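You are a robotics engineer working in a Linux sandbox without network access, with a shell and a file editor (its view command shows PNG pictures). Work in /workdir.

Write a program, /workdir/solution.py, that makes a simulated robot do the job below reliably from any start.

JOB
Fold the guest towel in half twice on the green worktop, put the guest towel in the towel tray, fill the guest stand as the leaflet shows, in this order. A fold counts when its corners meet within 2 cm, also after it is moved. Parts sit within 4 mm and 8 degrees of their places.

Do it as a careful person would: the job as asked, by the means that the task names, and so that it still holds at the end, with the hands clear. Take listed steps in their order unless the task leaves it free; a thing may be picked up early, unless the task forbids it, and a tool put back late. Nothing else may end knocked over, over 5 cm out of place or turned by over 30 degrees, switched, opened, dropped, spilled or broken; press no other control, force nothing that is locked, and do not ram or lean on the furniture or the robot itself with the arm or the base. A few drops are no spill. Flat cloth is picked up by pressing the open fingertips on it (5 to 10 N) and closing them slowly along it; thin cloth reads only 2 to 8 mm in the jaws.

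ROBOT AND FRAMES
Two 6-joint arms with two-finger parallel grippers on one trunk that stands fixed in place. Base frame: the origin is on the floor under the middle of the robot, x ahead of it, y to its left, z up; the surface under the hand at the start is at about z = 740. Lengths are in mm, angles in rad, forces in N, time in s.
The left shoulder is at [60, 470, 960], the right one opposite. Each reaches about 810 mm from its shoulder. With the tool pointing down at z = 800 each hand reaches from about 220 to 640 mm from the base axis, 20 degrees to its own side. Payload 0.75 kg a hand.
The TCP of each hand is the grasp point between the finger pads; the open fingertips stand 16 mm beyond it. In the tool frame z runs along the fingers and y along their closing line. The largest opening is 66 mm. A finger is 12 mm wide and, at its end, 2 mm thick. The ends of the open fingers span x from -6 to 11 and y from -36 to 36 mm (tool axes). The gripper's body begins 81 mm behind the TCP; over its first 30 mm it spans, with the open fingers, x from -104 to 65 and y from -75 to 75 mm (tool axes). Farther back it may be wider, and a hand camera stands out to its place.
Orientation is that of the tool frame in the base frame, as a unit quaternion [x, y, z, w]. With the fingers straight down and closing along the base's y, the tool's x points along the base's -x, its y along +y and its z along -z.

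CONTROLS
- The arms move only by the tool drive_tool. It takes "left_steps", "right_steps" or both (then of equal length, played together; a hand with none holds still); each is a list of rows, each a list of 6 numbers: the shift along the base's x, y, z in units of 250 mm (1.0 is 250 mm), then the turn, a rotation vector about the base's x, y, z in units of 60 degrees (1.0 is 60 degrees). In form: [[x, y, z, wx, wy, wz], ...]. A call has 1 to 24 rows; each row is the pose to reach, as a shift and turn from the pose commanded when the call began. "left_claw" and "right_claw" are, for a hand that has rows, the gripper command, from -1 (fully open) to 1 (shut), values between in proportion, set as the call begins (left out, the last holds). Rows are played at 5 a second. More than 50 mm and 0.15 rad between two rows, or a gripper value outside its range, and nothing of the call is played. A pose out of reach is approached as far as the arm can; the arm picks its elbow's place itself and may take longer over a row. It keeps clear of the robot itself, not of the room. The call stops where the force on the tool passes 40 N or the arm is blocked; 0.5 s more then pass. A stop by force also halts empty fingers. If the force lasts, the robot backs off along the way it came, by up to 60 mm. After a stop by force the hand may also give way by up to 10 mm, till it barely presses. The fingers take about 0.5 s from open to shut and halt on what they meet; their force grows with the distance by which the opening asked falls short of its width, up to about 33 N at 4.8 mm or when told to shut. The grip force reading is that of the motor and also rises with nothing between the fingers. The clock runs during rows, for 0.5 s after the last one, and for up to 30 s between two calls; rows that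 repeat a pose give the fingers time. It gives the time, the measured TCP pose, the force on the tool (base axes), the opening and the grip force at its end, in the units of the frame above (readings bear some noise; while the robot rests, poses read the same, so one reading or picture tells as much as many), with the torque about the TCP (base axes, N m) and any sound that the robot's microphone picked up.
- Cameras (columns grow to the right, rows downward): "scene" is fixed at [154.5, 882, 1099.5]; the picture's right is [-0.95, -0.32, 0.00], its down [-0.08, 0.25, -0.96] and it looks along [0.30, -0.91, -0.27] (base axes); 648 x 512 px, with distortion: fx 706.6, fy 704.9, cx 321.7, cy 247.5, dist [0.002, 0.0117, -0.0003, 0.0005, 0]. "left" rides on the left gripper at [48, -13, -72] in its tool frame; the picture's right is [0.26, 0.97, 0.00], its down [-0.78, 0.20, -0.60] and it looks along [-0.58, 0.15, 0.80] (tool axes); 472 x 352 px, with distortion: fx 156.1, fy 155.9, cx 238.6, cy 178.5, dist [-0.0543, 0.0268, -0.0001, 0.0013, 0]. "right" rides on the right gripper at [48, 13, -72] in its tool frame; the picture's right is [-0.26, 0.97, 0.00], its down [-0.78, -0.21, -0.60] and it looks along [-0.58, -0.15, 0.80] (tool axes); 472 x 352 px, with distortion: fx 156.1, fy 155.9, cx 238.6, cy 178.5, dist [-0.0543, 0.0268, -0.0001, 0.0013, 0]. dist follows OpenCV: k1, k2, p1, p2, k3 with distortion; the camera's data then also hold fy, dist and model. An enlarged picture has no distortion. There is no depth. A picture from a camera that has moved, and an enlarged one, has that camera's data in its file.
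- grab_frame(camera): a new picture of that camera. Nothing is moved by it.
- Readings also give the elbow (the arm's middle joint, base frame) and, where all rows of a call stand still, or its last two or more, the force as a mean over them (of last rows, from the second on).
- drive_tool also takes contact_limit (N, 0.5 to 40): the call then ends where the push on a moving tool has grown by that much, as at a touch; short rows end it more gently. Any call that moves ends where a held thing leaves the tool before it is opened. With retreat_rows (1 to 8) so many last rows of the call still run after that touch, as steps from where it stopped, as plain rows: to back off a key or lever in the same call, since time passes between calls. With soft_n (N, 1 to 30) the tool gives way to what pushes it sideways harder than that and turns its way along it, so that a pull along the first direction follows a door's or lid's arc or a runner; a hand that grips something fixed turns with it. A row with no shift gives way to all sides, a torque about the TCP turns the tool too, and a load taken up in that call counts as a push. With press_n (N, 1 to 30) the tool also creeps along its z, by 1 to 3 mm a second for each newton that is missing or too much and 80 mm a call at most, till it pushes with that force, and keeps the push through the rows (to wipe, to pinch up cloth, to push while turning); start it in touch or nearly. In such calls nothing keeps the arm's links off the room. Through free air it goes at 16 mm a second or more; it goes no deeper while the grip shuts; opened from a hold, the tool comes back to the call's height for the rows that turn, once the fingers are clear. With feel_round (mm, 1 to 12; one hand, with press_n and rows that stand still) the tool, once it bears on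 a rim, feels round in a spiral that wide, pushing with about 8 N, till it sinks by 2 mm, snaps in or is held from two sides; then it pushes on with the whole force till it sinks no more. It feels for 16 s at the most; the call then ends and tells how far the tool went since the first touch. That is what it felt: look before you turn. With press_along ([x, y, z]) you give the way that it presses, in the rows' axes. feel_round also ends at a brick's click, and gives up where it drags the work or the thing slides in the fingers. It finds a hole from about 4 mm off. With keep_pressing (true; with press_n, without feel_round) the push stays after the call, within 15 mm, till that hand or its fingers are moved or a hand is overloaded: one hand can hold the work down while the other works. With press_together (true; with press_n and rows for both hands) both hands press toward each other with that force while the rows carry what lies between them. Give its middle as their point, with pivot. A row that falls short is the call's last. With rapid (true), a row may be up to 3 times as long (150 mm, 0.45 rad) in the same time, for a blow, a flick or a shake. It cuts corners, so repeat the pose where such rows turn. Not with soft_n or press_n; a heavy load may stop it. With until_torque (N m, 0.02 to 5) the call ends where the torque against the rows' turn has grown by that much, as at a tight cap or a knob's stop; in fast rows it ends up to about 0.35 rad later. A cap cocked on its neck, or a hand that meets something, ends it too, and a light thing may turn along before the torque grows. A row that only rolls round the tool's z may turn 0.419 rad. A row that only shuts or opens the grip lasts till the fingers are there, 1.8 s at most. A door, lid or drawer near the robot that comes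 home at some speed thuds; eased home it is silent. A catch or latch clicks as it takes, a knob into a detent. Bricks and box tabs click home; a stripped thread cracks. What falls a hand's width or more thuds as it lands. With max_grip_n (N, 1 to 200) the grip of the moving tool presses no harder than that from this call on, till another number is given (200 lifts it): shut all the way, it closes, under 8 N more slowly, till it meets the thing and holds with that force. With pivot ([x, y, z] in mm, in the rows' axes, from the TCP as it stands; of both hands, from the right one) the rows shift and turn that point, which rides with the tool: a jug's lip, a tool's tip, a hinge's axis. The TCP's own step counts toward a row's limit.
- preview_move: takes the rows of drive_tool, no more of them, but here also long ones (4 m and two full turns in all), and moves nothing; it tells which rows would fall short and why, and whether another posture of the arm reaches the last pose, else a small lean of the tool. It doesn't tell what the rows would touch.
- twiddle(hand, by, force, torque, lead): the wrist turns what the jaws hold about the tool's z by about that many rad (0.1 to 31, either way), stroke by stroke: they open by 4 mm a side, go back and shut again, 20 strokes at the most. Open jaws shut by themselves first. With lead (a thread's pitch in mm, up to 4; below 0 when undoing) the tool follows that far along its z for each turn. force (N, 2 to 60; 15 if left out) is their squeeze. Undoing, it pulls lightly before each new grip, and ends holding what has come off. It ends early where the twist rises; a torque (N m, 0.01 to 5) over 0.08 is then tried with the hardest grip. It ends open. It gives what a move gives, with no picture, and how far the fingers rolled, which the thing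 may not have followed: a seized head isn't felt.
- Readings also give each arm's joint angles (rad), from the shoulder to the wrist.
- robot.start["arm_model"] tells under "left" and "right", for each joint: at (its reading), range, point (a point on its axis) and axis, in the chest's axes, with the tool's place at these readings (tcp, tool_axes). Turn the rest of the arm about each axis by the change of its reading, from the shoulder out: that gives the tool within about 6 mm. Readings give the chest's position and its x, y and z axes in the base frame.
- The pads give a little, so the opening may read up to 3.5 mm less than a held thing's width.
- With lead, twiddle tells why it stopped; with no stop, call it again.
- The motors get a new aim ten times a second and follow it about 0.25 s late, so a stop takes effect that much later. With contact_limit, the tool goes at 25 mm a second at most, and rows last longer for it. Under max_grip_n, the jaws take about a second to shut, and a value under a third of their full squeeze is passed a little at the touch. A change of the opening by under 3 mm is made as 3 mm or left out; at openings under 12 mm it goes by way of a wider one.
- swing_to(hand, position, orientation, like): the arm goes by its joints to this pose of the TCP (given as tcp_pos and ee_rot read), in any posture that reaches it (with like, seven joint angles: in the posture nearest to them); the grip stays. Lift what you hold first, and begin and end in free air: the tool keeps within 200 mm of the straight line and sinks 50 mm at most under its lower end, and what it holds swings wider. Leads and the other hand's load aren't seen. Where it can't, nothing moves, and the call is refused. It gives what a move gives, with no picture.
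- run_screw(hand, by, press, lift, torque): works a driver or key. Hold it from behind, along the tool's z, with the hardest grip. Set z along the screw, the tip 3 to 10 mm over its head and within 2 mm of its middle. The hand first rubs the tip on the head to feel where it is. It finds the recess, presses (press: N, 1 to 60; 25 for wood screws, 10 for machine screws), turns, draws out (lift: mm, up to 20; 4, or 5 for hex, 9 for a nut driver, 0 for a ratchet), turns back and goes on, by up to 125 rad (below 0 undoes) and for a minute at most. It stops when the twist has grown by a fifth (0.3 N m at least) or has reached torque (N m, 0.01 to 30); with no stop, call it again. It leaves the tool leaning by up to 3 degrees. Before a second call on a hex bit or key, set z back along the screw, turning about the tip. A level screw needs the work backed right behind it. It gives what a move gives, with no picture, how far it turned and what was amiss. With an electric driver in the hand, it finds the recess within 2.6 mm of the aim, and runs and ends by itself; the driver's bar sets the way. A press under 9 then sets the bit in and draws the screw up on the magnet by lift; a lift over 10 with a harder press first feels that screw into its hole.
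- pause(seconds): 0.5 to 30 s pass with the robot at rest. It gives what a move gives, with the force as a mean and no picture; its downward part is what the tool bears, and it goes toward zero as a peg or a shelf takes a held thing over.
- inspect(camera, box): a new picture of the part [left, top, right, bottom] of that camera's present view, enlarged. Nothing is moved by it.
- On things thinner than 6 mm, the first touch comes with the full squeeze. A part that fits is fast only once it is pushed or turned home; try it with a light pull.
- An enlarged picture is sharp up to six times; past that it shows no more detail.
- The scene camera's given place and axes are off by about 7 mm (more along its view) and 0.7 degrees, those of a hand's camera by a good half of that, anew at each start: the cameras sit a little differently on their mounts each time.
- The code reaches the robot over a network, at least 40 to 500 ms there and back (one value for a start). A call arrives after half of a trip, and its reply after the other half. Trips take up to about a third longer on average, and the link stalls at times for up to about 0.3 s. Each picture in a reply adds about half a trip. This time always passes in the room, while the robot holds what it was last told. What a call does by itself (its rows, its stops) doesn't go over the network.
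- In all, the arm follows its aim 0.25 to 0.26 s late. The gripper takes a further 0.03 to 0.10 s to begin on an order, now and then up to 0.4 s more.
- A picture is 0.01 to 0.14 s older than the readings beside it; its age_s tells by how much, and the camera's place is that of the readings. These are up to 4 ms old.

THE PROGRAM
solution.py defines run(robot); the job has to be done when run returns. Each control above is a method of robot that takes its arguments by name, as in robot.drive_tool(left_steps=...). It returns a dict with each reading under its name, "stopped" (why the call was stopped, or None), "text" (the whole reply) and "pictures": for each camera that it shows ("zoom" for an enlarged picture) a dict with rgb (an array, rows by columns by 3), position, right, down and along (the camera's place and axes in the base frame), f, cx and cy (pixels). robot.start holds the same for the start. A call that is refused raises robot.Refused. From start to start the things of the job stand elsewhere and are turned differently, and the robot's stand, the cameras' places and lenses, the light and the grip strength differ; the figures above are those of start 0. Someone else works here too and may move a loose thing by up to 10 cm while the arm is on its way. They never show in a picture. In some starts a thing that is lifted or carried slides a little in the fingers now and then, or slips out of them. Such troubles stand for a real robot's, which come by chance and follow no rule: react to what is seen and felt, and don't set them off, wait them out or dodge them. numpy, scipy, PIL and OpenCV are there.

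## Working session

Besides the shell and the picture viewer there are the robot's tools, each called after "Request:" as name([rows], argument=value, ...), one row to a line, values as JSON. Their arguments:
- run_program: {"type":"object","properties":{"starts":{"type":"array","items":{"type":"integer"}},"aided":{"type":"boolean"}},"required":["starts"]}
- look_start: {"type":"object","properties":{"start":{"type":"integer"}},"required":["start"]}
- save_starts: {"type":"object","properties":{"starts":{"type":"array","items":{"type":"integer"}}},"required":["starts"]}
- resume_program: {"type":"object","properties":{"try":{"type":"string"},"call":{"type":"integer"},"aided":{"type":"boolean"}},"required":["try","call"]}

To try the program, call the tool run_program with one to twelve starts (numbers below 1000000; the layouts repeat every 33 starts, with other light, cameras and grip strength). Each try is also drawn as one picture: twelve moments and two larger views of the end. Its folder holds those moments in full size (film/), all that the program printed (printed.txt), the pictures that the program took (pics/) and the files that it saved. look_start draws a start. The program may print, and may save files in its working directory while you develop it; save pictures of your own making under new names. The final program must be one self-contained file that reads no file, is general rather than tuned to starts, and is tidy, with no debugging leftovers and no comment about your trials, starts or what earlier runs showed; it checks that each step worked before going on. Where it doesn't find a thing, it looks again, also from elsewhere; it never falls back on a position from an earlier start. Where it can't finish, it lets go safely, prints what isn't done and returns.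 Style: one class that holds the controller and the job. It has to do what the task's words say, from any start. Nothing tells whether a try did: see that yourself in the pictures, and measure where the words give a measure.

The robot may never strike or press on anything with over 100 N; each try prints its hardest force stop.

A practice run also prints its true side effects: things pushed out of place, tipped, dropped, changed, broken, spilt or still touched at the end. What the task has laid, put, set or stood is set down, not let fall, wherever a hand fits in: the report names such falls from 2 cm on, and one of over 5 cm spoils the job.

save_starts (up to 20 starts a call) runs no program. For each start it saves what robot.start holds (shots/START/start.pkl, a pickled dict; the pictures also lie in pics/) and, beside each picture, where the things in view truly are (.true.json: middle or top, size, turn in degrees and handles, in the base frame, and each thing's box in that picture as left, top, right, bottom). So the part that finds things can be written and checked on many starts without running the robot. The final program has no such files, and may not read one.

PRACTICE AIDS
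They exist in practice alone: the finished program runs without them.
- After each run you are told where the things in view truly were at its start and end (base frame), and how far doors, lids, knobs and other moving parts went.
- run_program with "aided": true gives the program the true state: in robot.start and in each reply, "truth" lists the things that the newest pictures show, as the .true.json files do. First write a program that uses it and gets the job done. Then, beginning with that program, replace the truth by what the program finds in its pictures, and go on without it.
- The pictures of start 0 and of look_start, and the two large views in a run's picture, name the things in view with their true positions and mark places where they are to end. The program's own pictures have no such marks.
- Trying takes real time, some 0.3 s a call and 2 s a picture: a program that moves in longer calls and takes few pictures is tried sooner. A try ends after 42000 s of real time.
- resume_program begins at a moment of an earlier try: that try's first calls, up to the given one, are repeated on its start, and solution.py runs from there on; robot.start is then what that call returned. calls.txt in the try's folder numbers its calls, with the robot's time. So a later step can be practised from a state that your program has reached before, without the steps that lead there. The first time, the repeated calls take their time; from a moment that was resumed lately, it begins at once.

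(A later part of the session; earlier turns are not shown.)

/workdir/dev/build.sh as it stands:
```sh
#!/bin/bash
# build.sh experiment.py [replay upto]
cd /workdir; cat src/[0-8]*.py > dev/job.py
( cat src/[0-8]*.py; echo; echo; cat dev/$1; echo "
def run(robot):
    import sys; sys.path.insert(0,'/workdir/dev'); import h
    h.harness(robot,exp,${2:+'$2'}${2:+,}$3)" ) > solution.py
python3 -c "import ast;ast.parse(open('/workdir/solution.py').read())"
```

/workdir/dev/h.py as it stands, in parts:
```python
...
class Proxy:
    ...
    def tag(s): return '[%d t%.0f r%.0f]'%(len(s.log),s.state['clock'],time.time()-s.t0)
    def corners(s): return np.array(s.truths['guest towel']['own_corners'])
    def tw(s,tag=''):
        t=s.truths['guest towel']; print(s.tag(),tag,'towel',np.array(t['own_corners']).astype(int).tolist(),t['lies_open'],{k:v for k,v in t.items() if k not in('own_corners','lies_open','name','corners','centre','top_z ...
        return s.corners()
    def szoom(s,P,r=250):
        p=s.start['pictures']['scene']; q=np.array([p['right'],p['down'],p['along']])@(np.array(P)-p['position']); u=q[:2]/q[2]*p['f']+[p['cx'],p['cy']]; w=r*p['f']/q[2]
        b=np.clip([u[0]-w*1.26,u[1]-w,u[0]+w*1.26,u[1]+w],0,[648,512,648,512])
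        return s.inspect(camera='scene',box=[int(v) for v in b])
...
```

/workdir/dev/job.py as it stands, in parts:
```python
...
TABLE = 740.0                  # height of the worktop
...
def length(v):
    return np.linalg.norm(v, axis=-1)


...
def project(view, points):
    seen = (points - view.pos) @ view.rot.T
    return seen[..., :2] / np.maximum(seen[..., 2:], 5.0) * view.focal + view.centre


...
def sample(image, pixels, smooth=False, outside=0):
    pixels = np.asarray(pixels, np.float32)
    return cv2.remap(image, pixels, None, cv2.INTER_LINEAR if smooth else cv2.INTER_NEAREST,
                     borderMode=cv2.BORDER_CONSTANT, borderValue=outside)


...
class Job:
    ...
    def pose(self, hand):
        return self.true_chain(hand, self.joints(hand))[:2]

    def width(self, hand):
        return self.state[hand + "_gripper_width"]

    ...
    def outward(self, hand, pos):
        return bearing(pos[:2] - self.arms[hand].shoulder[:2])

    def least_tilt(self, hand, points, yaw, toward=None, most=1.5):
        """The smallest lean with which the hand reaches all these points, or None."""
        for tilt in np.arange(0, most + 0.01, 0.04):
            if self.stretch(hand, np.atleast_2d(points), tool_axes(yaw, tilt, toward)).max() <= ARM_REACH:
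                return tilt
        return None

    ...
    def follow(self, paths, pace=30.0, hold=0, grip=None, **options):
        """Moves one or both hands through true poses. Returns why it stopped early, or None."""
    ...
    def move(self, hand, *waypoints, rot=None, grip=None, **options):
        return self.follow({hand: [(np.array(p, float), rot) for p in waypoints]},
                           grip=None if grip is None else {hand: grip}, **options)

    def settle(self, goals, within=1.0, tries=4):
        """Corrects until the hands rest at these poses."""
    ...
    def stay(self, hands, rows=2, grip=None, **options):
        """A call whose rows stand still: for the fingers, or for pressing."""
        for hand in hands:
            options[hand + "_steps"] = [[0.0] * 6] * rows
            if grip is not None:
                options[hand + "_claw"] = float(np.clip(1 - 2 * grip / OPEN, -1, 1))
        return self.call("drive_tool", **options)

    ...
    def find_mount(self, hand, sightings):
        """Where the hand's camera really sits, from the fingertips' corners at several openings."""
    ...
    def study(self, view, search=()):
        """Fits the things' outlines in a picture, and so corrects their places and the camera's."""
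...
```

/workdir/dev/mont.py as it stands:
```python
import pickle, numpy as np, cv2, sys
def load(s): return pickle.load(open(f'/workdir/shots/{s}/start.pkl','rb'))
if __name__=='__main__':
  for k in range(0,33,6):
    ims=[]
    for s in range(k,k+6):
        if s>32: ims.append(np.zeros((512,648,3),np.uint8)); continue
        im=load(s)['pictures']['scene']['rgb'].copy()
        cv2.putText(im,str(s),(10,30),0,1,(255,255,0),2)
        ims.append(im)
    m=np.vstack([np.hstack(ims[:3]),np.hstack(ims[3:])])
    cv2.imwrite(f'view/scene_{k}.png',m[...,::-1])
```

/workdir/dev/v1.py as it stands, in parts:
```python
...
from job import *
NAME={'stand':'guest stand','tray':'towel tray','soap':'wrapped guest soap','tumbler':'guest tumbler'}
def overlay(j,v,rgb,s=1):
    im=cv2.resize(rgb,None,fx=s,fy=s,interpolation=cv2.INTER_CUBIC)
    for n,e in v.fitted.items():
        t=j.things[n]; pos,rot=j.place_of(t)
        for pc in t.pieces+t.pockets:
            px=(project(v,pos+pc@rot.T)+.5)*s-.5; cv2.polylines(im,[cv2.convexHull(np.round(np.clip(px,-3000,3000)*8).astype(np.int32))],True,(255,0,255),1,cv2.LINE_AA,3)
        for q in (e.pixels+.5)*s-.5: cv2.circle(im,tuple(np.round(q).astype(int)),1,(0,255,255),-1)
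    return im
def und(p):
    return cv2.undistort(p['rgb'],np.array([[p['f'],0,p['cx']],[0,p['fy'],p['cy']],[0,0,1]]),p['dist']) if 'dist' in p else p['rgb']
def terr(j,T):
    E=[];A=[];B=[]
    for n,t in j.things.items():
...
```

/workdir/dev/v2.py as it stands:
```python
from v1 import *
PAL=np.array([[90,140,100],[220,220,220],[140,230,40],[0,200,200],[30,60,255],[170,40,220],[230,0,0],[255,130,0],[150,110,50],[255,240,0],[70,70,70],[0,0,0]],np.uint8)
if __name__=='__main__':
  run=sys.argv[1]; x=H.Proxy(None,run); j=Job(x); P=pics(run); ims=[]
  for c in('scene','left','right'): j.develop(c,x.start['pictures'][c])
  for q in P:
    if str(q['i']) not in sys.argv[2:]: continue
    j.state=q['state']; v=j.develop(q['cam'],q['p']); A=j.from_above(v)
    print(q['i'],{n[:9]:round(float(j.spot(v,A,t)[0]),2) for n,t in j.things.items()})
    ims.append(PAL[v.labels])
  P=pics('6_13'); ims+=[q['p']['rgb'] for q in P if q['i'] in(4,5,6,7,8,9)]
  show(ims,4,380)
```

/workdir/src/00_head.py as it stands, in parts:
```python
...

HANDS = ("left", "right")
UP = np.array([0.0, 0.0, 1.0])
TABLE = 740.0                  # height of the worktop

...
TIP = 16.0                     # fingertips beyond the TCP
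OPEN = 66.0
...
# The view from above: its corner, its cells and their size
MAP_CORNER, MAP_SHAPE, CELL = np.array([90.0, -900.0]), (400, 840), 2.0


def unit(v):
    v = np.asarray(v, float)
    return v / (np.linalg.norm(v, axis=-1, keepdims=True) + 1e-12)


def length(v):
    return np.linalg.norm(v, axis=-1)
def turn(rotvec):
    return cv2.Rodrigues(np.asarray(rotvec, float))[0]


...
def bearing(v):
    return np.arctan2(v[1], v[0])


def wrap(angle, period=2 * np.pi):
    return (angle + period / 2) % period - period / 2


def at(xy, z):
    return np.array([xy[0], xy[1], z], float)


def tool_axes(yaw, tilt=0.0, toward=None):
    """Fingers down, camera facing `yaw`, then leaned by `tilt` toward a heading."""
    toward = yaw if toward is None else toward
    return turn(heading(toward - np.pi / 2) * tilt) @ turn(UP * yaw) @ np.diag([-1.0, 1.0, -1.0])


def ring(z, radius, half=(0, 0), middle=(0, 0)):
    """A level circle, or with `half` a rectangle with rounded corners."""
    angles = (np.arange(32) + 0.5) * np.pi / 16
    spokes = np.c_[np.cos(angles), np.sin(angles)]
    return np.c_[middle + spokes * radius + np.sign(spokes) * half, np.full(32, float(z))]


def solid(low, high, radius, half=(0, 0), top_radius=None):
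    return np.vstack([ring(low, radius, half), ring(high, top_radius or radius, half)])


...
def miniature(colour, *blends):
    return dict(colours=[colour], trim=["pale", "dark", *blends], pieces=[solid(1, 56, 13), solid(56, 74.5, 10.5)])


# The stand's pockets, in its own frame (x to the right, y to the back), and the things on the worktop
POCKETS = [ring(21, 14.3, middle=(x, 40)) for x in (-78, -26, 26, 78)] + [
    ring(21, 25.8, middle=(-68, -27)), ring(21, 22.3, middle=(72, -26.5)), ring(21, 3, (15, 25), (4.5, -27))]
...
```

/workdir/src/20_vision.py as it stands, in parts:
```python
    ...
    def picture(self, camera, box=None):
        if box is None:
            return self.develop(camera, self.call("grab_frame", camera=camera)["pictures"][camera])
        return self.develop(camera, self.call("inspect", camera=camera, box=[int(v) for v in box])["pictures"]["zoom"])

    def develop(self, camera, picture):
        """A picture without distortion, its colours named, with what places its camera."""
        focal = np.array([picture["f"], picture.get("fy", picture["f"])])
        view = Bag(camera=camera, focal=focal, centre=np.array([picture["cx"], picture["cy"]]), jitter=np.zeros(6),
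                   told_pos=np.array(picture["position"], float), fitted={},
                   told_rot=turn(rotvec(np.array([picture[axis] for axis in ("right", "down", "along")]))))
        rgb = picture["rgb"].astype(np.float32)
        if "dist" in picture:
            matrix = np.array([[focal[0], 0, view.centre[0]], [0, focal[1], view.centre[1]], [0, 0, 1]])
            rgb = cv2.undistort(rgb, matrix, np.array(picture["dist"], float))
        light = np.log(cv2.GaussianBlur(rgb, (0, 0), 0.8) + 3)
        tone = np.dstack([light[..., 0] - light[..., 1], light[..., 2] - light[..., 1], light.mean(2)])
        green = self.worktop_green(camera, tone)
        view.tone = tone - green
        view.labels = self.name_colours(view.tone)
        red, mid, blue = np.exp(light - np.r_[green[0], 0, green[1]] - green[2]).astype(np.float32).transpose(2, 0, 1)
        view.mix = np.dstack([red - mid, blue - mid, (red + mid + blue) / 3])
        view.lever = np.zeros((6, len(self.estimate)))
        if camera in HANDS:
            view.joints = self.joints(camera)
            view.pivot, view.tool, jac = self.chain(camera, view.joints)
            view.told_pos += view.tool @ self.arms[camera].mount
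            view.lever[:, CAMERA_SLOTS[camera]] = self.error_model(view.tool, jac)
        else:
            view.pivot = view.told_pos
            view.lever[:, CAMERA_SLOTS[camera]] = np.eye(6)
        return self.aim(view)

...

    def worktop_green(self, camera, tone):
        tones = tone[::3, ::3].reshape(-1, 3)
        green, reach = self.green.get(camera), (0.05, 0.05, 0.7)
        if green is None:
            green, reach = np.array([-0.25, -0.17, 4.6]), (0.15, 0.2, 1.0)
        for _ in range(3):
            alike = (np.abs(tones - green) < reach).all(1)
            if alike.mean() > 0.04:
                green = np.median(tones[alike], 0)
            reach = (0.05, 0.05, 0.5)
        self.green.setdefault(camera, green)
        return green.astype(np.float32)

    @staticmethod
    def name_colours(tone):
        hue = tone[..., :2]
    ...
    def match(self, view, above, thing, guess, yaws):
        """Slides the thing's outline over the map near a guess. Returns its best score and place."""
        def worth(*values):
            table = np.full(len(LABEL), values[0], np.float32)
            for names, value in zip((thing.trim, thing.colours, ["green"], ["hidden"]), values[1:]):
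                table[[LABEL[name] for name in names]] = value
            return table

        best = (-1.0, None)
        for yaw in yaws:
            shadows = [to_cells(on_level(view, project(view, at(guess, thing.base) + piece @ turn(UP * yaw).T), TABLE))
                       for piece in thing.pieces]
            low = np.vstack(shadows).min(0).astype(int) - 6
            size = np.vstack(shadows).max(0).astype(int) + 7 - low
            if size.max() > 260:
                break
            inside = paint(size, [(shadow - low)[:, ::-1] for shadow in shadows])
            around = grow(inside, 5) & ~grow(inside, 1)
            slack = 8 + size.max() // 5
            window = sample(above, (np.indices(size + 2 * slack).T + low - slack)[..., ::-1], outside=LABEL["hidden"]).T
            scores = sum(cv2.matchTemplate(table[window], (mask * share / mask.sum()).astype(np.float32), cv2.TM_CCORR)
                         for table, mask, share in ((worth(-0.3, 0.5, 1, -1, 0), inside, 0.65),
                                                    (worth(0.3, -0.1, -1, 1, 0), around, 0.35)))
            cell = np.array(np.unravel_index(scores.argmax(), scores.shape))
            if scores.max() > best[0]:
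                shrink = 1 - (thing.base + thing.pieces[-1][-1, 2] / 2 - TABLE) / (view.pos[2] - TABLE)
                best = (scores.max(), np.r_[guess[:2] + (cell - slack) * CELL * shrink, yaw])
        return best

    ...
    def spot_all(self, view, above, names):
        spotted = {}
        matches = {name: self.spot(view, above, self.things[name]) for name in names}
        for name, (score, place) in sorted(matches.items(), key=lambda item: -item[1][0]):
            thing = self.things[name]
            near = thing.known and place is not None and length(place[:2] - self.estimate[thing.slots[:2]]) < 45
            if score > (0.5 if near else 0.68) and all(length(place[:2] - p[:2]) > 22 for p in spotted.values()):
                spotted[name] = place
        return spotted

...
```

```bash
cd /workdir && python3 - <<'E'
s=open('src/00_head.py').read()
a=s.index('POCKETS = ['); 
s=s[:a]+'''POCKETS = [ring(20.4, 13.8, middle=(x, 39.3)) for x in (-78, -26, 26, 78)] + [
    ring(20.4, 25.1, middle=(-68, -27)), ring(20.4, 22.1, middle=(72, -27)), ring(20.4, 3, (14.4, 24.4), (4.3, -27))]
THINGS = {
    "stand": dict(colours=["wood"], pieces=[solid(0.4, 22, 0.5, (103.1, 62.1))], pockets=POCKETS, turns=True),
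    "tray": dict(colours=["pale"], pieces=[solid(2.6, 25, 12, (90, 120), 15)], turns=True),
    "blue miniature": miniature("blue", "teal"), "yellow miniature": miniature("yellow", "wood"),
    "red miniature": miniature("red", "orange"), "purple miniature": miniature("purple"),
    "soap": dict(colours=["lime"], pieces=[solid(1, 27, 2, (13.3, 23.3))], turns=True),
    "tumbler": dict(colours=["pale", "dark"], pieces=[solid(0, 71.6, 23, top_radius=25.6)]),
    "cotton pot": dict(colours=["pale"], trim=["dark"], pieces=[solid(0, 41.7, 20.6, top_radius=21.2)]),
    "tumbler cover": dict(colours=["teal"], pieces=[solid(0, 13.2, 28.2, top_radius=28.6)]),
    "pot lid": dict(colours=["dark"], trim=["pale"], pieces=[solid(0, 13.1, 24.1)]),
}


'''
s=s.replace("solid(1, 56, 13), solid(56, 74.5, 10.5)","solid(1.4, 56, 12.7), solid(56, 74.1, 10.2)")
open('src/00_head.py','w').write(s)
E
cd dev; python3 v4.py && python3 v5.py; python3 v1.py
```

```text
18 left mount bad
cotton pot r0 -0.18, cotton pot r1 0.19, cotton pot top -0.21, mini bot 0.02, mini r -0.08, mini rcap -0.09, mini sh -0.20, mini top -0.23, p z -0.11, p0 r 0.01, p0 u 0.18, p0 v -0.36, p1 r 0.02, p1 u 0.11, p1 v -0.39, p2 r -0.11, p2 u -0.08, p2 v -0.27, p3 r -0.15, p3 u -0.05, p3 v -0.22, p4 r -0.07, p4 u 0.18, p4 v -0.12, p5 r -0.02, p5 u -0.06, p5 v -0.16, p6 r -0.15, p6 u -0.17, p6 v -0.08, pot lid r0 -0.02, pot lid r1 0.04, pot lid top -0.54, soap bot 0.15, soap hx -0.10, soap hy -0.08, soap top -0.77, stand bot 0.03, stand hx -0.07, stand hy -0.11, stand top -0.23, tray bot 0.68, tray hx 0.06, tray hy 0.11, tray top -0.18, tumbler cover r0 -0.21, tumbler cover r1 -0.03, tumbler cover top -0.33, tumbler r0 -0.37, tumbler r1 0.15, tumbler top -0.27
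8_0 n11 off [3.  1.9] rot 0.1 scale 1.001 res [0.7 1.7 0.2 0.1 0.7 0.9 0.3 0.4 0.3 0.8 0.6] 
   inn [104.9  33.2   9.    7.3   5.1   4.5   0.6   0.4   0.9   1.4   1.3   1.2   0.6   1.1   1.    1.3   0.4   0.6]
8_2 n11 off [-2.8  0.9] rot -0.1 scale 1.003 res [0.3 3.1 0.8 0.6 0.5 0.7 0.7 0.6 0.3 0.5 0.4] 
   inn [24.4 34.9 17.2  1.1  2.4  6.3  4.3  3.3  1.2  1.6  1.2  1.9  2.2  1.2  4.8  0.9  0.8  2.3]
8_3 n11 off [-3.2  2.4] rot -0.1 scale 1.002 res [0.4 2.8 0.7 0.3 0.5 0.6 0.5 0.2 0.1 0.6 1. ] 
   inn [45.9  7.2 31.2  1.2  5.2  2.6  5.1  1.3  3.3  0.2  1.5  2.7  2.8  1.8  0.8  0.6  1.7]
8_7 n10 off [ 3.1 -1.2] rot -0.1 scale 1.001 res [0.3 0.5 0.8 0.6 0.3 0.4 0.8 0.4 0.4 0.2] 
   inn [ 6.4 13.5 16.7  3.7  4.3  1.8  4.6  2.3  1.7  1.1  1.5  1.3  1.5  0.8  1.   0.7  0. ]
8_10 n11 off [ 2.9 -2.2] rot -0.3 scale 1.001 res [0.3 0.9 0.6 0.4 0.3 0.5 0.7 0.6 1.  0.5 0.4] 
   inn [ 4.5 11.7 13.1  5.2  6.5  6.6  1.9  1.9  2.1  2.1  0.2  0.6  1.5  0.8  2.1  0.7  0.4  2.1]
8_13 n11 off [ 4.3 -1.1] rot -0.1 scale 1.000 res [0.4 0.4 0.5 0.5 0.7 0.5 0.  0.4 0.6 0.2 0.2] 
   inn [ 8.7  9.  16.1  2.5  3.3  4.   2.8  1.1  2.3  2.3  1.9  1.4  1.9  1.6  1.3  0.2  0.5  0. ]
left mount [-2.88  3.72 -4.11] False
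8_18 n11 off [1.7 0.1] rot 0.1 scale 1.002 res [0.1 1.8 0.4 0.7 0.4 0.8 0.5 0.6 0.5 0.2 0.4] 
   inn [ 2.5  9.9 21.8  2.1  2.9  1.6  2.6  0.4  1.8  2.2  1.3  2.3  2.8  1.6  1.2  1.1  0. ]
8_21 n11 off [ 3.1 -1.1] rot -0.5 scale 1.001 res [0.4 1.2 0.  0.2 0.4 0.6 0.5 0.7 0.5 0.4 0.7] 
   inn [ 7.2 31.3  9.2  5.1  5.2  3.8  2.8  1.8  1.9  0.2  0.8  4.8  0.9  2.1  1.4  0.3  0.4  0. ]
8_26 n11 off [-0.  -3.6] rot -0.1 scale 1.005 res [0.8 4.9 0.3 0.4 1.1 0.9 1.  0.9 0.4 0.5 0.2] 
   inn [19.4 15.8 34.1  3.3  7.3  3.3  9.6  0.1  5.3  1.1  2.   1.   1.2  0.7  0.1  0.6  0.5  1. ]
8_28 n11 off [1.1 2.1] rot 0.3 scale 1.000 res [0.1 0.6 0.8 0.3 0.2 0.6 1.1 0.8 0.5 0.7 0.4] 
   inn [10.7  2.2 14.5  2.1  1.1  0.8  4.2  0.8  3.4  0.7  0.9  0.8  0.4  0.3  2.1  0.6  0. ]
8_30 n11 off [45.6  2.4] rot -5.7 scale 1.117 res [ 51.9   7.8  63.7  38.3  29.3  49.2  70.1  45.3  68.8 440.2  35.7] 
   inn [ 7.4 21.  29.1  2.7  5.6  0.6  5.8  1.5  8.1  0.8  1.2  0.4  0.5  0.8  0.4  0.6  0. ]
8_32 n7 off [-7.2  2.8] rot 0.2 scale 1.000 res [0.4 0.3 0.6 0.8 1.1 0.3 0.2] 
   inn [ 6.7 10.1  0.6  0.   3.   6.9  5.7  0.5  5.1  0.   0.   1.5  0.7  0.   1.3  0.   0. ]
```

```bash
cd /workdir && sed -i 's/worth(0.3, -0.1, -1, 1, 0)/worth(0, -0.1, -1, 1, 0)/' src/20_vision.py && cd dev && python3 v1.py 8_32 2 3 4 15 18 21 | cut -c1-150 && python3 v2.py 8_32 2 4 15 18 21 >/dev/null; python3 v1.py 8_32 2 4 18 21 >/dev/null
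```

```text
left mount [ 1.62  0.18 -2.41] True
right mount [-3.81  0.24 -2.2 ] True
4 scene dpos [-0.1  0.3  4.7] drot [-0.4  -0.27  0.03] ground [ 3.3 -5.8] stad:0.9 tray:1.0 blue:1.0 1.0s
2 left dpos [0. 0. 0.] drot [0. 0. 0.] ground [-0.  0.]  0.3s
3 right dpos [ 1.8 -0.1 -2.7] drot [-2.95  0.51  4.96] ground [ 0.4 -0.4] tray:0.9 tumr:1.0 potd:1.0 0.6s
15 left dpos [0. 0. 0.] drot [0. 0. 0.] ground [0. 0.]  0.2s
16 right dpos [-4.7 -3.5  6.6] drot [-0.32 -0.04  0.11] ground [-0.5 -2. ] stad:0.9 tray:0.9 blue:0.8 soap:0.9 tumr:1.0 tumr:0.9 1.1s
18 left dpos [-2.3  9.1 -2.6] drot [2.17 0.85 0.8 ] ground [-11.6  26.7] soap:1.0 tumr:1.0 0.2s
19 right dpos [0.5 0.5 1.2] drot [ 0.34 -0.3   0.18] ground [5.1 2.3] tray:1.0 0.7s
21 left dpos [0.6 0.4 3.1] drot [-0.45  0.32 -0.14] ground [-0.1 -2. ] tumr:1.0 0.2s
22 right dpos [-1.8 -0.  -0. ] drot [-0.59  0.36 -0.12] ground [-4.  -3.3] stad:0.9 tray:0.7 blue:0.8 tumr:1.0 potd:1.0 0.9s
25 left dpos [0. 0. 0.] drot [0. 0. 0.] ground [0. 0.]  0.6s
27 left dpos [0. 0. 0.] drot [0. 0. 0.] ground [0. 0.]  0.1s
29 left dpos [-0.4 -0.1 -2.5] drot [ 0.    0.21 -0.08] ground [-1.7  1.7] soap:1.0 tumr:1.0 0.2s
31 left dpos [0.2 0.6 0.5] drot [-0.07 -0.06  0.11] ground [0.8 0.4] soap:0.8 tumr:1.0 0.3s
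33 left dpos [0. 0. 0.] drot [0. 0. 0.] ground [0. 0.]  0.4s
35 left dpos [-1.1 -1.   0.8] drot [-0.08 -0.06  0.01] ground [-0.3 -1.2] soap:1.0 0.5s
36 left dpos [0. 0. 0.] drot [0. 0. 0.] ground [0. 0.]  0.2s
39 right dpos [0. 0. 0.] drot [0. 0. 0.] ground [0. 0.]  0.3s
8_32 n7 off [-7.3  2.9] rot 0.2 scale 1.000 res [0.4 0.3 0.6 0.8 1.1 0.3 0.2] 
   inn [ 6.7  0.   0.6  0.   2.  29.1  5.6  2.   5.1  0.   0.   2.4  0.8  0.   1.2  0.   0. ]
[-0.56 -0.51  0.24  0.02  0.76  0.06 -0.23 -0.23 -0.18  0.49  0.27 -0.11  0.11 -0.23 -0.01  0.1   0.44  0.12] 
 [ 1.54  0.07  0.1  -1.12  0.5  -1.54  0.16 -0.16 -0.13  0.21  1.06 -0.22  0.51  0.43 -0.28  0.29  0.29 -0.03] 
 [-0.93 -1.9   0.95 -0.91 -0.3  -0.33]
```

View /workdir/view/a.png

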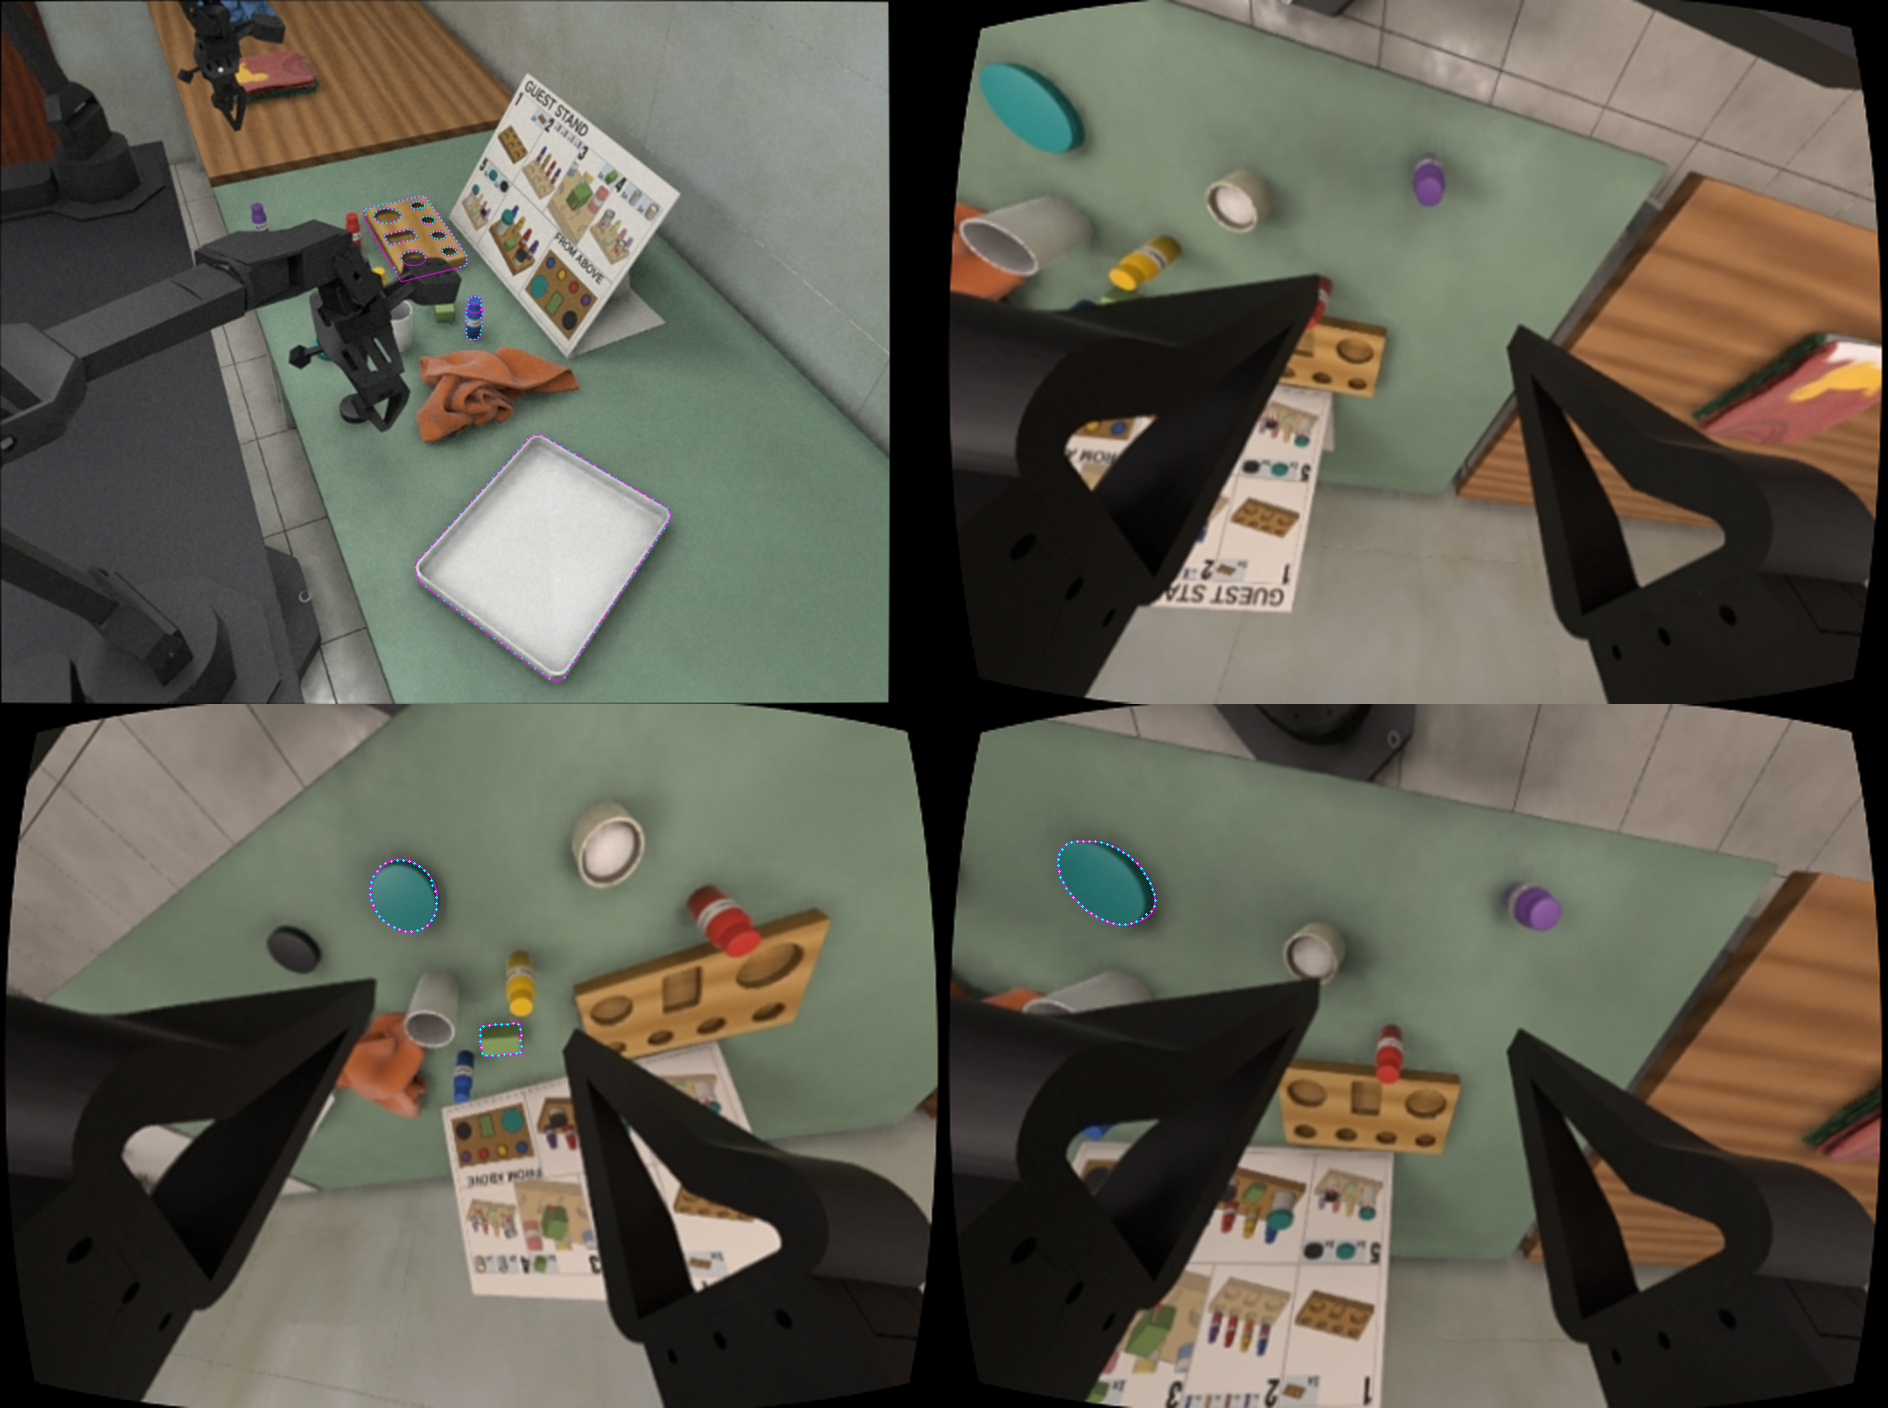

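```bash
cd /workdir && python3 - <<'E'
s=open('src/20_vision.py').read()
a=s.index('    def worktop_green'); b=s.index('    @staticmethod\n    def name_colours')
s=s[:a]+'''    def worktop_green(self, view, tone):
        """The worktop's tone in this picture. At first it is the commonest one in front of the robot."""
        if view.camera not in self.green:
            told = Bag(pos=view.told_pos, rot=view.told_rot, focal=view.focal, centre=view.centre)
            grid = np.stack(np.meshgrid(np.arange(300, 620, 12.0), np.arange(-400, 400, 12.0), TABLE), -1)[:, :, 0]
            tones = sample(tone, project(told, grid)).reshape(-1, 3)
            tones = tones[tones[:, 2] > 3.9]
            self.green[view.camera] = tones[(length(tones[:, None, :2] - tones[:, :2]) < 0.04).sum(1).argmax()]
        tones, green = tone[::3, ::3].reshape(-1, 3), self.green[view.camera]
        for reach in (0.7, 0.5, 0.5):
            alike = (np.abs(tones - green) < (0.05, 0.05, reach)).all(1)
            if alike.mean() > 0.04:
                green = np.median(tones[alike], 0)
        return green

'''+s[b:]
s=s.replace("self.worktop_green(camera, tone)","self.worktop_green(view, tone)")
s=s.replace('''            if score > (0.5 if near else 0.68) and''','''            if score > (0.5 if near else 0.75 if thing.known else 0.66) and''')
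open('src/20_vision.py','w').write(s)
E
cd dev; python3 v1.py | grep -v inn; python3 - <<'E'
from v1 import *
from mont import load
from c1 import feat,table
for s in range(33):
    x=Bag(start=load(s)); j=Job(x); o=[]
    for c in('scene','left','right'):
        v=j.develop(c,x.start['pictures'][c]); o.append((v.labels==0).mean())
    if min(o)<0.2: print(s,np.round(o,2),j.green)
E
```

```text
8_0 n11 off [3.3 1.8] rot 0.1 scale 1.001 res [0.6 1.9 0.2 0.  0.7 0.9 0.3 0.4 0.3 0.8 0.6] 
8_2 n11 off [-2.8  0.9] rot -0.1 scale 1.003 res [0.3 3.1 0.8 0.7 0.5 0.7 0.7 0.6 0.3 0.5 0.4] 
8_3 n11 off [-3.   2.1] rot -0.1 scale 1.002 res [0.5 2.9 0.7 0.4 0.5 0.6 0.7 0.1 0.1 0.7 0.9] 
8_7 n10 off [ 3.1 -1. ] rot -0.0 scale 1.001 res [0.4 0.7 0.8 0.6 0.4 0.5 1.  0.5 0.6 0.2] 
8_10 n11 off [ 2.9 -2.4] rot -0.3 scale 1.001 res [0.3 0.9 0.6 0.4 0.3 0.5 0.7 0.6 1.  0.4 0.4] 
8_13 n11 off [ 4.3 -1. ] rot -0.1 scale 1.000 res [0.4 0.4 0.5 0.5 0.7 0.5 0.1 0.4 0.6 0.2 0.2] 
left mount [-2.88  3.72 -4.11] False
8_18 n11 off [1.7 0.1] rot 0.1 scale 1.002 res [0.1 1.8 0.4 0.7 0.4 0.8 0.5 0.6 0.5 0.2 0.4] 
8_21 n11 off [ 3.2 -1.2] rot -0.5 scale 1.001 res [0.4 1.  0.1 0.1 0.4 0.6 0.8 0.7 0.5 0.5 0.8] 
8_26 n11 off [-0.  -3.6] rot -0.1 scale 1.005 res [0.8 4.9 0.3 0.4 1.1 0.9 1.  0.9 0.4 0.5 0.2] 
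8_28 n11 off [0.8 1.7] rot 0.3 scale 1.001 res [0.1 0.7 0.8 0.3 0.2 0.6 1.1 0.8 0.5 0.7 0.4] 
8_30 n11 off [ 1.1 -3.3] rot -0.6 scale 0.999 res [0.7 0.8 0.1 0.3 0.8 0.2 0.6 0.4 0.2 0.3 0.4] 
8_32 n11 off [-7.8  3. ] rot 0.2 scale 1.001 res [0.7 0.7 0.4 0.3 0.6 0.4 0.5 0.6 0.4 0.6 0.3] 
1 [0.2  0.29 0.4 ] {'scene': array([-0.2 , -0.13,  4.11], dtype=float32), 'left': array([-0.17, -0.14,  4.76], dtype=float32), 'right': array([-0.27, -0.11,  4.88], dtype=float32)}
3 [0.09 0.33 0.31] {'scene': array([-0.14, -0.15,  4.78], dtype=float32), 'left': array([-0.12, -0.16,  4.62], dtype=float32), 'right': array([-0.12, -0.14,  4.91], dtype=float32)}
```

```bash
cd /workdir && cat > src/30_survey.py <<'E'

    # ------------------------------------------------------------------ looking round

    def look_from(self, poses, search=THINGS):
        self.follow({hand: [(np.array(pos, float), tool_axes(*angles))] for hand, (pos, *angles) in poses.items()},
                    pace=45, hold=2, grip=dict.fromkeys(poses, OPEN))
        return [self.study(self.picture(hand), search) for hand in poses]

    def calibrate_fingers(self):
        first = [self.develop(camera, picture) for camera, picture in self.robot.start["pictures"].items()]
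        for attempt in range(3):
            sightings = {hand: [] for hand in HANDS}
            for opening in (OPEN, 16):
                if abs(self.width("left") - opening) > 3:
                    self.stay(HANDS, 2, grip=opening)
                for hand in HANDS:
                    x, y = next(view.centre for view in first if view.camera == hand)
                    sightings[hand].append((self.picture(hand, (x - 82, y - 68, x + 76, y + 50)), self.width(hand)))
            if all([self.find_mount(hand, sightings[hand]) for hand in HANDS]):
                return
            self.follow({hand: [(self.pose(hand)[0] + [35, 0, 10], None)] for hand in HANDS}, hold=2)

    def survey(self):
        """Looks over the worktop from several sides, which also calibrates the arms."""
        self.calibrate_fingers()
        self.follow({hand: [(np.array([250, 420 * side, 1020.0]), tool_axes(0, 0.1))] for hand, side in SIDES.items()},
                    pace=45, hold=2, grip=dict.fromkeys(HANDS, OPEN))
        views = [self.study(self.picture(camera), THINGS) for camera in ("scene", *HANDS)]
        for left, right in SURVEY:
            views += self.look_from({"left": left, "right": right})
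        return views
E
python3 - <<'E'
s=open('/workdir/src/00_head.py').read()
s=s.replace('''HANDS = ("left", "right")
''','''HANDS = ("left", "right")
SIDES = {"left": 1, "right": -1}
''')
s=s.replace('''MAP_CORNER, MAP_SHAPE, CELL = np.array([90.0, -900.0]), (400, 840), 2.0
''','''MAP_CORNER, MAP_SHAPE, CELL = np.array([90.0, -900.0]), (400, 840), 2.0

# Where the left and the right hand look from: place, yaw and tilt
SURVEY = [
    (((410, 370, 980), 0.3, 0.45), ((370, -90, 990), 0.7, 0.35)),
    (((340, 90, 980), -0.7, 0.35), ((440, -400, 980), -0.2, 0.5)),
    (((320, 220, 970), -0.1, 0.0), ((320, -170, 970), 0.2, 0.0)),
]
''')
open('/workdir/src/00_head.py','w').write(s)
s=open('/workdir/dev/h.py').read()
s+='''
NAME={'stand':'guest stand','tray':'towel tray','soap':'wrapped guest soap','tumbler':'guest tumbler'}
def frame(j):
    """function mapping true positions into the program's frame"""
    A=[];B=[]
    for n,t in j.things.items():
        tt=j.robot.truths.get(NAME.get(n,n))
        if t.known and tt: A.append(j.estimate[t.slots[:2]]); B.append(tt.get('centre',tt.get('top'))[:2])
    A=np.array(A);B=np.array(B); k=np.linalg.norm(A-B-np.median(A-B,0),axis=1)<10; A=A[k];B=B[k]
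    a=A-A.mean(0); b=B-B.mean(0); th=np.arctan2((b[:,0]*a[:,1]-b[:,1]*a[:,0]).sum(),(a*b).sum())
    R=cv2.Rodrigues(np.array([0,0,th]))[0]
    return lambda P:(np.array(P,float)-np.r_[B.mean(0),0])@R.T+np.r_[A.mean(0),0]
'''
open('/workdir/dev/h.py','w').write(s)
E
cat > dev/t2.py <<'E'
def st(j,h,tag=''):
    p,R=j.pose(h); print(j.robot.tag(),tag,h,p,'F',j.state[h+'_contact_force'],'w',j.width(h),j.state[h+'_gripper_force'])
def lean(j,h,p,yaw=None,mn=0):
    o=j.outward(h,p); yaw=o if yaw is None else yaw
    t=j.least_tilt(h,p,yaw,o)
    return tool_axes(yaw,max(mn,1.2 if t is None else t),o)
def pinch(j,h,p,yaw,opening,mode,zoom=True):
    x=j.robot; p=at(p,TABLE)
    t=j.least_tilt(h,p+UP*60,yaw); R=tool_axes(yaw,t)
    tcp=p-TIP*R[:,2]+UP*6*np.sin(t)
    j.follow({h:[(tcp+UP*90,lean(j,h,tcp+UP*90,yaw,t)),(tcp+UP*35,R)]},grip={h:opening}); 
    j.move(h,tcp+UP*14,rot=R,hold=1); j.settle({h:(tcp+UP*14,R)},1.5); 
    rel=lambda:(j.pose(h)[0]-tcp)@turn(UP*yaw)
    print(x.tag(),'above tilt %.2f'%t,mode,rel())
    if mode[0]=='pos':
        j.move(h,tcp+UP*2,tcp-UP*mode[1],rot=R,hold=1,pace=5); print('  pressed',rel(),j.state[h+'_contact_force']); opt={}
    else:
        j.move(h,tcp+UP*4,rot=R,hold=1,pace=5)
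        opt=dict(press_n=mode[1],press_along=[0,0,-1]); j.stay([h],8,**opt); print('  pressed',rel(),j.state[h+'_contact_force'])
    if zoom: x.inspect(camera=h,box=[120,60,356,236])
    for g in mode[2]:
        j.stay([h],2,grip=g,**opt); print('  close',g,rel(),j.state[h+'_contact_force'],j.width(h),j.state[h+'_gripper_force'],x.state['clock'])
    if zoom: x.inspect(camera=h,box=[120,60,356,236]); x.szoom(p,70)
    j.move(h,tcp+UP*50,rot=R,hold=1,pace=15); 
    print('  lifted w',j.width(h),'corners in tool',[((c-j.pose(h)[0])@j.pose(h)[1]).round(0).tolist() for c in j.F(x.corners()) if length(c-j.pose(h)[0])<90])
    return j.width(h)>0.8
def exp(x):
    import h as H
    j=Job(x); j.survey(); j.F=H.frame(j); c=j.F(x.tw())
    v=int(x.start['left_tcp_pos'][0]*10)%2
    j.move('left',[250,300,1020],rot=tool_axes(-0.5,0.3),pace=45)
    modes=[(('press',7,(28,14,0)),'across',44,22),(('pos',6,(28,14,0)),'across',44,22),(('press',7,(0,)),'along',44,27),(('pos',6,(0,)),'along',44,27)]
    for mode,how,w,inset in modes[::-1] if v else modes:
        c=j.F(x.corners()); b=unit(at(unit(c[1]-c[2])+unit(c[3]-c[2])*2,0)); p=c[2]+b*inset; o=j.outward('right',p)
        yaw=o+wrap(bearing(b)+(how=='along')*np.pi/2-o,np.pi)
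        t=j.least_tilt('right',at(p,800),yaw,most=0.8)
        if t is None: yaw=o+np.clip(yaw-o,-.6,.6)
        print(how,'yaw-bis',np.degrees(wrap(yaw-bearing(b),np.pi)))
        ok=pinch(j,'right',p,yaw,w,mode)
        if ok and mode==(modes[0] if v else modes[-1])[0]: break
        P,R=j.pose('right'); j.move('right',P-UP*42-b*8,rot=R,pace=15); j.stay(['right'],2,grip=50); j.move('right',P+UP*10,rot=R); x.tw('released')
E
dev/build.sh t2.py
```

```text
(no output)
```

Request:
run_program(starts=[0,3,26,10], aided=true)

```text
start 0: the program ran to its end; ended at 118 s after 75 calls; force stops 0; side effects: none; picture: runs/009_start0/film.png
truly, at the start (base frame, mm): guest towel middle [406.0, -287.0, 763.0], its own corners [[317.0, -277.0, 743.0], [398.0, -348.0, 743.0], [534.0, -352.0, 743.0], [334.0, -262.0, 794.0]], 23% lying open; green worktop top [523.0, -185.0, 740.0], turned -95.0 degrees; towel tray top [449.0, -515.0, 744.0], turned -78.0 degrees; cotton pot middle [439.0, 362.0, 761.0], turned 60.0 degrees; guest tumbler middle [310.0, 209.0, 776.0], turned -147.0 degrees; wrapped guest soap middle [461.0, 6.0, 754.0], turned -21.0 degrees; blue miniature middle [390.0, 217.0, 777.0], turned 98.0 degrees; yellow miniature middle [547.0, 297.0, 777.0], turned 77.0 degrees; red miniature middle [405.0, -116.0, 777.0], turned 121.0 degrees; purple miniature middle [345.0, -40.0, 777.0], turned -80.0 degrees; pot lid middle [336.0, 31.0, 747.0], turned -104.0 degrees; tumbler cover middle [291.0, -111.0, 747.0], turned -107.0 degrees; guest stand middle [492.0, 164.0, 751.0], turned -95.0 degrees; leaflet middle [707.0, 96.0, 873.0], turned -103.0 degrees
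truly, at the end (base frame, mm): guest towel middle [410.0, -290.0, 762.0], its own corners [[318.0, -278.0, 743.0], [396.0, -348.0, 743.0], [526.0, -373.0, 743.0], [351.0, -279.0, 805.0]], 24% lying open; green worktop top [523.0, -185.0, 740.0], turned -95.0 degrees; towel tray top [449.0, -515.0, 744.0], turned -78.0 degrees; cotton pot middle [439.0, 362.0, 761.0], turned 60.0 degrees; guest tumbler middle [310.0, 209.0, 776.0], turned -147.0 degrees; wrapped guest soap middle [461.0, 6.0, 754.0], turned -21.0 degrees; blue miniature middle [390.0, 217.0, 777.0], turned 98.0 degrees; yellow miniature middle [547.0, 297.0, 777.0], turned 77.0 degrees; red miniature middle [405.0, -116.0, 777.0], turned 121.0 degrees; purple miniature middle [345.0, -40.0, 777.0], turned -80.0 degrees; pot lid middle [336.0, 31.0, 747.0], turned -104.0 degrees; tumbler cover middle [291.0, -111.0, 747.0], turned -107.0 degrees; towel tray middle [449.0, -515.0, 752.0], turned -78.0 degrees; guest stand middle [492.0, 164.0, 751.0], turned -95.0 degrees

start 3: the program ran to its end; ended at 123 s after 75 calls; force stops 0; side effects: guest towel is still touched; picture: runs/009_start3/film.png
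truly, at the start (base frame, mm): guest towel middle [350.0, -191.0, 764.0], its own corners [[278.0, -198.0, 743.0], [363.0, -255.0, 743.0], [498.0, -218.0, 743.0], [274.0, -187.0, 797.0]], 23% lying open; green worktop top [558.0, -110.0, 740.0], turned -88.0 degrees; cotton pot middle [273.0, 176.0, 761.0], turned 0.0 degrees; guest tumbler middle [331.0, 344.0, 776.0], turned -80.0 degrees; wrapped guest soap middle [564.0, -67.0, 754.0], turned -83.0 degrees; blue miniature middle [498.0, 38.0, 777.0], turned -5.0 degrees; yellow miniature middle [381.0, 426.0, 777.0], turned -95.0 degrees; red miniature middle [387.0, 219.0, 777.0], turned 82.0 degrees; purple miniature middle [293.0, 43.0, 777.0], turned 64.0 degrees; pot lid middle [272.0, -59.0, 747.0], turned 155.0 degrees; tumbler cover middle [476.0, -47.0, 747.0], turned -95.0 degrees; guest stand middle [485.0, 232.0, 751.0], turned -88.0 degrees
truly, at the end (base frame, mm): guest towel middle [358.0, -191.0, 764.0], its own corners [[278.0, -198.0, 743.0], [362.0, -255.0, 743.0], [503.0, -233.0, 770.0], [285.0, -189.0, 800.0]], 26% lying open; green worktop top [558.0, -110.0, 740.0], turned -88.0 degrees; towel tray top [482.0, -489.0, 744.0], turned -69.0 degrees; cotton pot middle [273.0, 176.0, 761.0], turned 0.0 degrees; guest tumbler middle [331.0, 344.0, 776.0], turned -80.0 degrees; wrapped guest soap middle [564.0, -67.0, 754.0], turned -83.0 degrees; blue miniature middle [498.0, 38.0, 777.0], turned -5.0 degrees; yellow miniature middle [381.0, 426.0, 777.0], turned -95.0 degrees; red miniature middle [387.0, 219.0, 777.0], turned 82.0 degrees; purple miniature middle [293.0, 43.0, 777.0], turned 64.0 degrees; pot lid middle [272.0, -59.0, 747.0], turned 155.0 degrees; tumbler cover middle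 [476.0, -47.0, 747.0], turned -95.0 degrees; towel tray middle [482.0, -489.0, 752.0], turned -69.0 degrees; guest stand middle [485.0, 232.0, 751.0], turned -88.0 degrees; leaflet middle [747.0, 58.0, 873.0], turned -97.0 degrees

start 26: the program ran to its end; ended at 93 s after 82 calls; force stops 0; side effects: guest towel is still touched; picture: runs/009_start26/film.png
truly, at the start (base frame, mm): guest towel middle [439.0, -75.0, 763.0], its own corners [[365.0, -78.0, 743.0], [445.0, -143.0, 743.0], [572.0, -131.0, 743.0], [358.0, -71.0, 789.0]], 24% lying open; green worktop top [619.0, -27.0, 740.0], turned -90.0 degrees; towel tray top [525.0, -449.0, 744.0], turned -115.0 degrees; cotton pot middle [380.0, 329.0, 761.0], turned 121.0 degrees; guest tumbler middle [321.0, 441.0, 776.0], turned 13.0 degrees; wrapped guest soap middle [306.0, 125.0, 754.0], turned 5.0 degrees; blue miniature middle [459.0, 252.0, 777.0], turned 17.0 degrees; yellow miniature middle [471.0, 111.0, 777.0], turned -98.0 degrees; red miniature middle [568.0, 473.0, 777.0], turned -111.0 degrees; purple miniature middle [635.0, 154.0, 777.0], turned 58.0 degrees; pot lid middle [579.0, 43.0, 747.0], turned -33.0 degrees; tumbler cover middle [392.0, 126.0, 747.0], turned -57.0 degrees; guest stand middle [559.0, 318.0, 751.0], turned -90.0 degrees; leaflet middle [855.0, 158.0, 873.0], turned -94.0 degrees
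truly, at the end (base frame, mm): guest towel middle [442.0, -74.0, 763.0], its own corners [[365.0, -78.0, 743.0], [444.0, -143.0, 743.0], [530.0, -145.0, 786.0], [361.0, -73.0, 789.0]], 26% lying open; green worktop top [619.0, -27.0, 740.0], turned -90.0 degrees; towel tray top [525.0, -449.0, 744.0], turned -115.0 degrees; cotton pot middle [380.0, 329.0, 761.0], turned 121.0 degrees; guest tumbler middle [321.0, 441.0, 776.0], turned 13.0 degrees; wrapped guest soap middle [306.0, 125.0, 754.0], turned 5.0 degrees; blue miniature middle [459.0, 252.0, 777.0], turned 17.0 degrees; yellow miniature middle [471.0, 111.0, 777.0], turned -98.0 degrees; red miniature middle [568.0, 473.0, 777.0], turned -111.0 degrees; purple miniature middle [635.0, 154.0, 777.0], turned 58.0 degrees; pot lid middle [579.0, 43.0, 747.0], turned -33.0 degrees; tumbler cover middle [392.0, 126.0, 747.0], turned -57.0 degrees; towel tray middle [525.0, -449.0, 752.0], turned -115.0 degrees; guest stand middle [559.0, 318.0, 751.0], turned -90.0 degrees; leaflet middle [855.0, 158.0, 873.0], turned -94.0 degrees

start 10: the program ran to its end; ended at 95 s after 75 calls; force stops 0; side effects: guest towel is still touched; picture: runs/009_start10/film.png
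truly, at the start (base frame, mm): guest towel middle [476.0, -231.0, 763.0], its own corners [[387.0, -217.0, 743.0], [466.0, -293.0, 743.0], [593.0, -313.0, 743.0], [403.0, -239.0, 799.0]], 23% lying open; green worktop top [648.0, -191.0, 740.0], turned -94.0 degrees; towel tray top [558.0, -526.0, 744.0], turned -120.0 degrees; cotton pot middle [376.0, 237.0, 761.0], turned 20.0 degrees; guest tumbler middle [479.0, 166.0, 776.0], turned -140.0 degrees; wrapped guest soap middle [558.0, -121.0, 754.0], turned 82.0 degrees; blue miniature middle [358.0, 120.0, 777.0], turned -158.0 degrees; yellow miniature middle [570.0, -18.0, 777.0], turned 8.0 degrees; red miniature middle [411.0, 66.0, 777.0], turned 4.0 degrees; purple miniature middle [358.0, 66.0, 777.0], turned 132.0 degrees; pot lid middle [624.0, 338.0, 747.0], turned 63.0 degrees; tumbler cover middle [450.0, -87.0, 747.0], turned -161.0 degrees; guest stand middle [613.0, 158.0, 751.0], turned -94.0 degrees
truly, at the end (base frame, mm): guest towel middle [480.0, -232.0, 764.0], its own corners [[387.0, -217.0, 743.0], [466.0, -293.0, 743.0], [575.0, -317.0, 772.0], [405.0, -239.0, 800.0]], 25% lying open; green worktop top [648.0, -191.0, 740.0], turned -94.0 degrees; towel tray top [558.0, -526.0, 744.0], turned -120.0 degrees; cotton pot middle [376.0, 237.0, 761.0], turned 20.0 degrees; guest tumbler middle [479.0, 166.0, 776.0], turned -140.0 degrees; wrapped guest soap middle [558.0, -121.0, 754.0], turned 82.0 degrees; blue miniature middle [358.0, 120.0, 777.0], turned -158.0 degrees; yellow miniature middle [570.0, -18.0, 777.0], turned 8.0 degrees; red miniature middle [411.0, 66.0, 777.0], turned 4.0 degrees; purple miniature middle [358.0, 66.0, 777.0], turned 132.0 degrees; pot lid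 middle [624.0, 338.0, 747.0], turned 63.0 degrees; tumbler cover middle [450.0, -87.0, 747.0], turned -161.0 degrees; towel tray middle [558.0, -526.0, 752.0], turned -120.0 degrees; leaflet middle [796.0, 61.0, 873.0], turned -95.0 degrees
```

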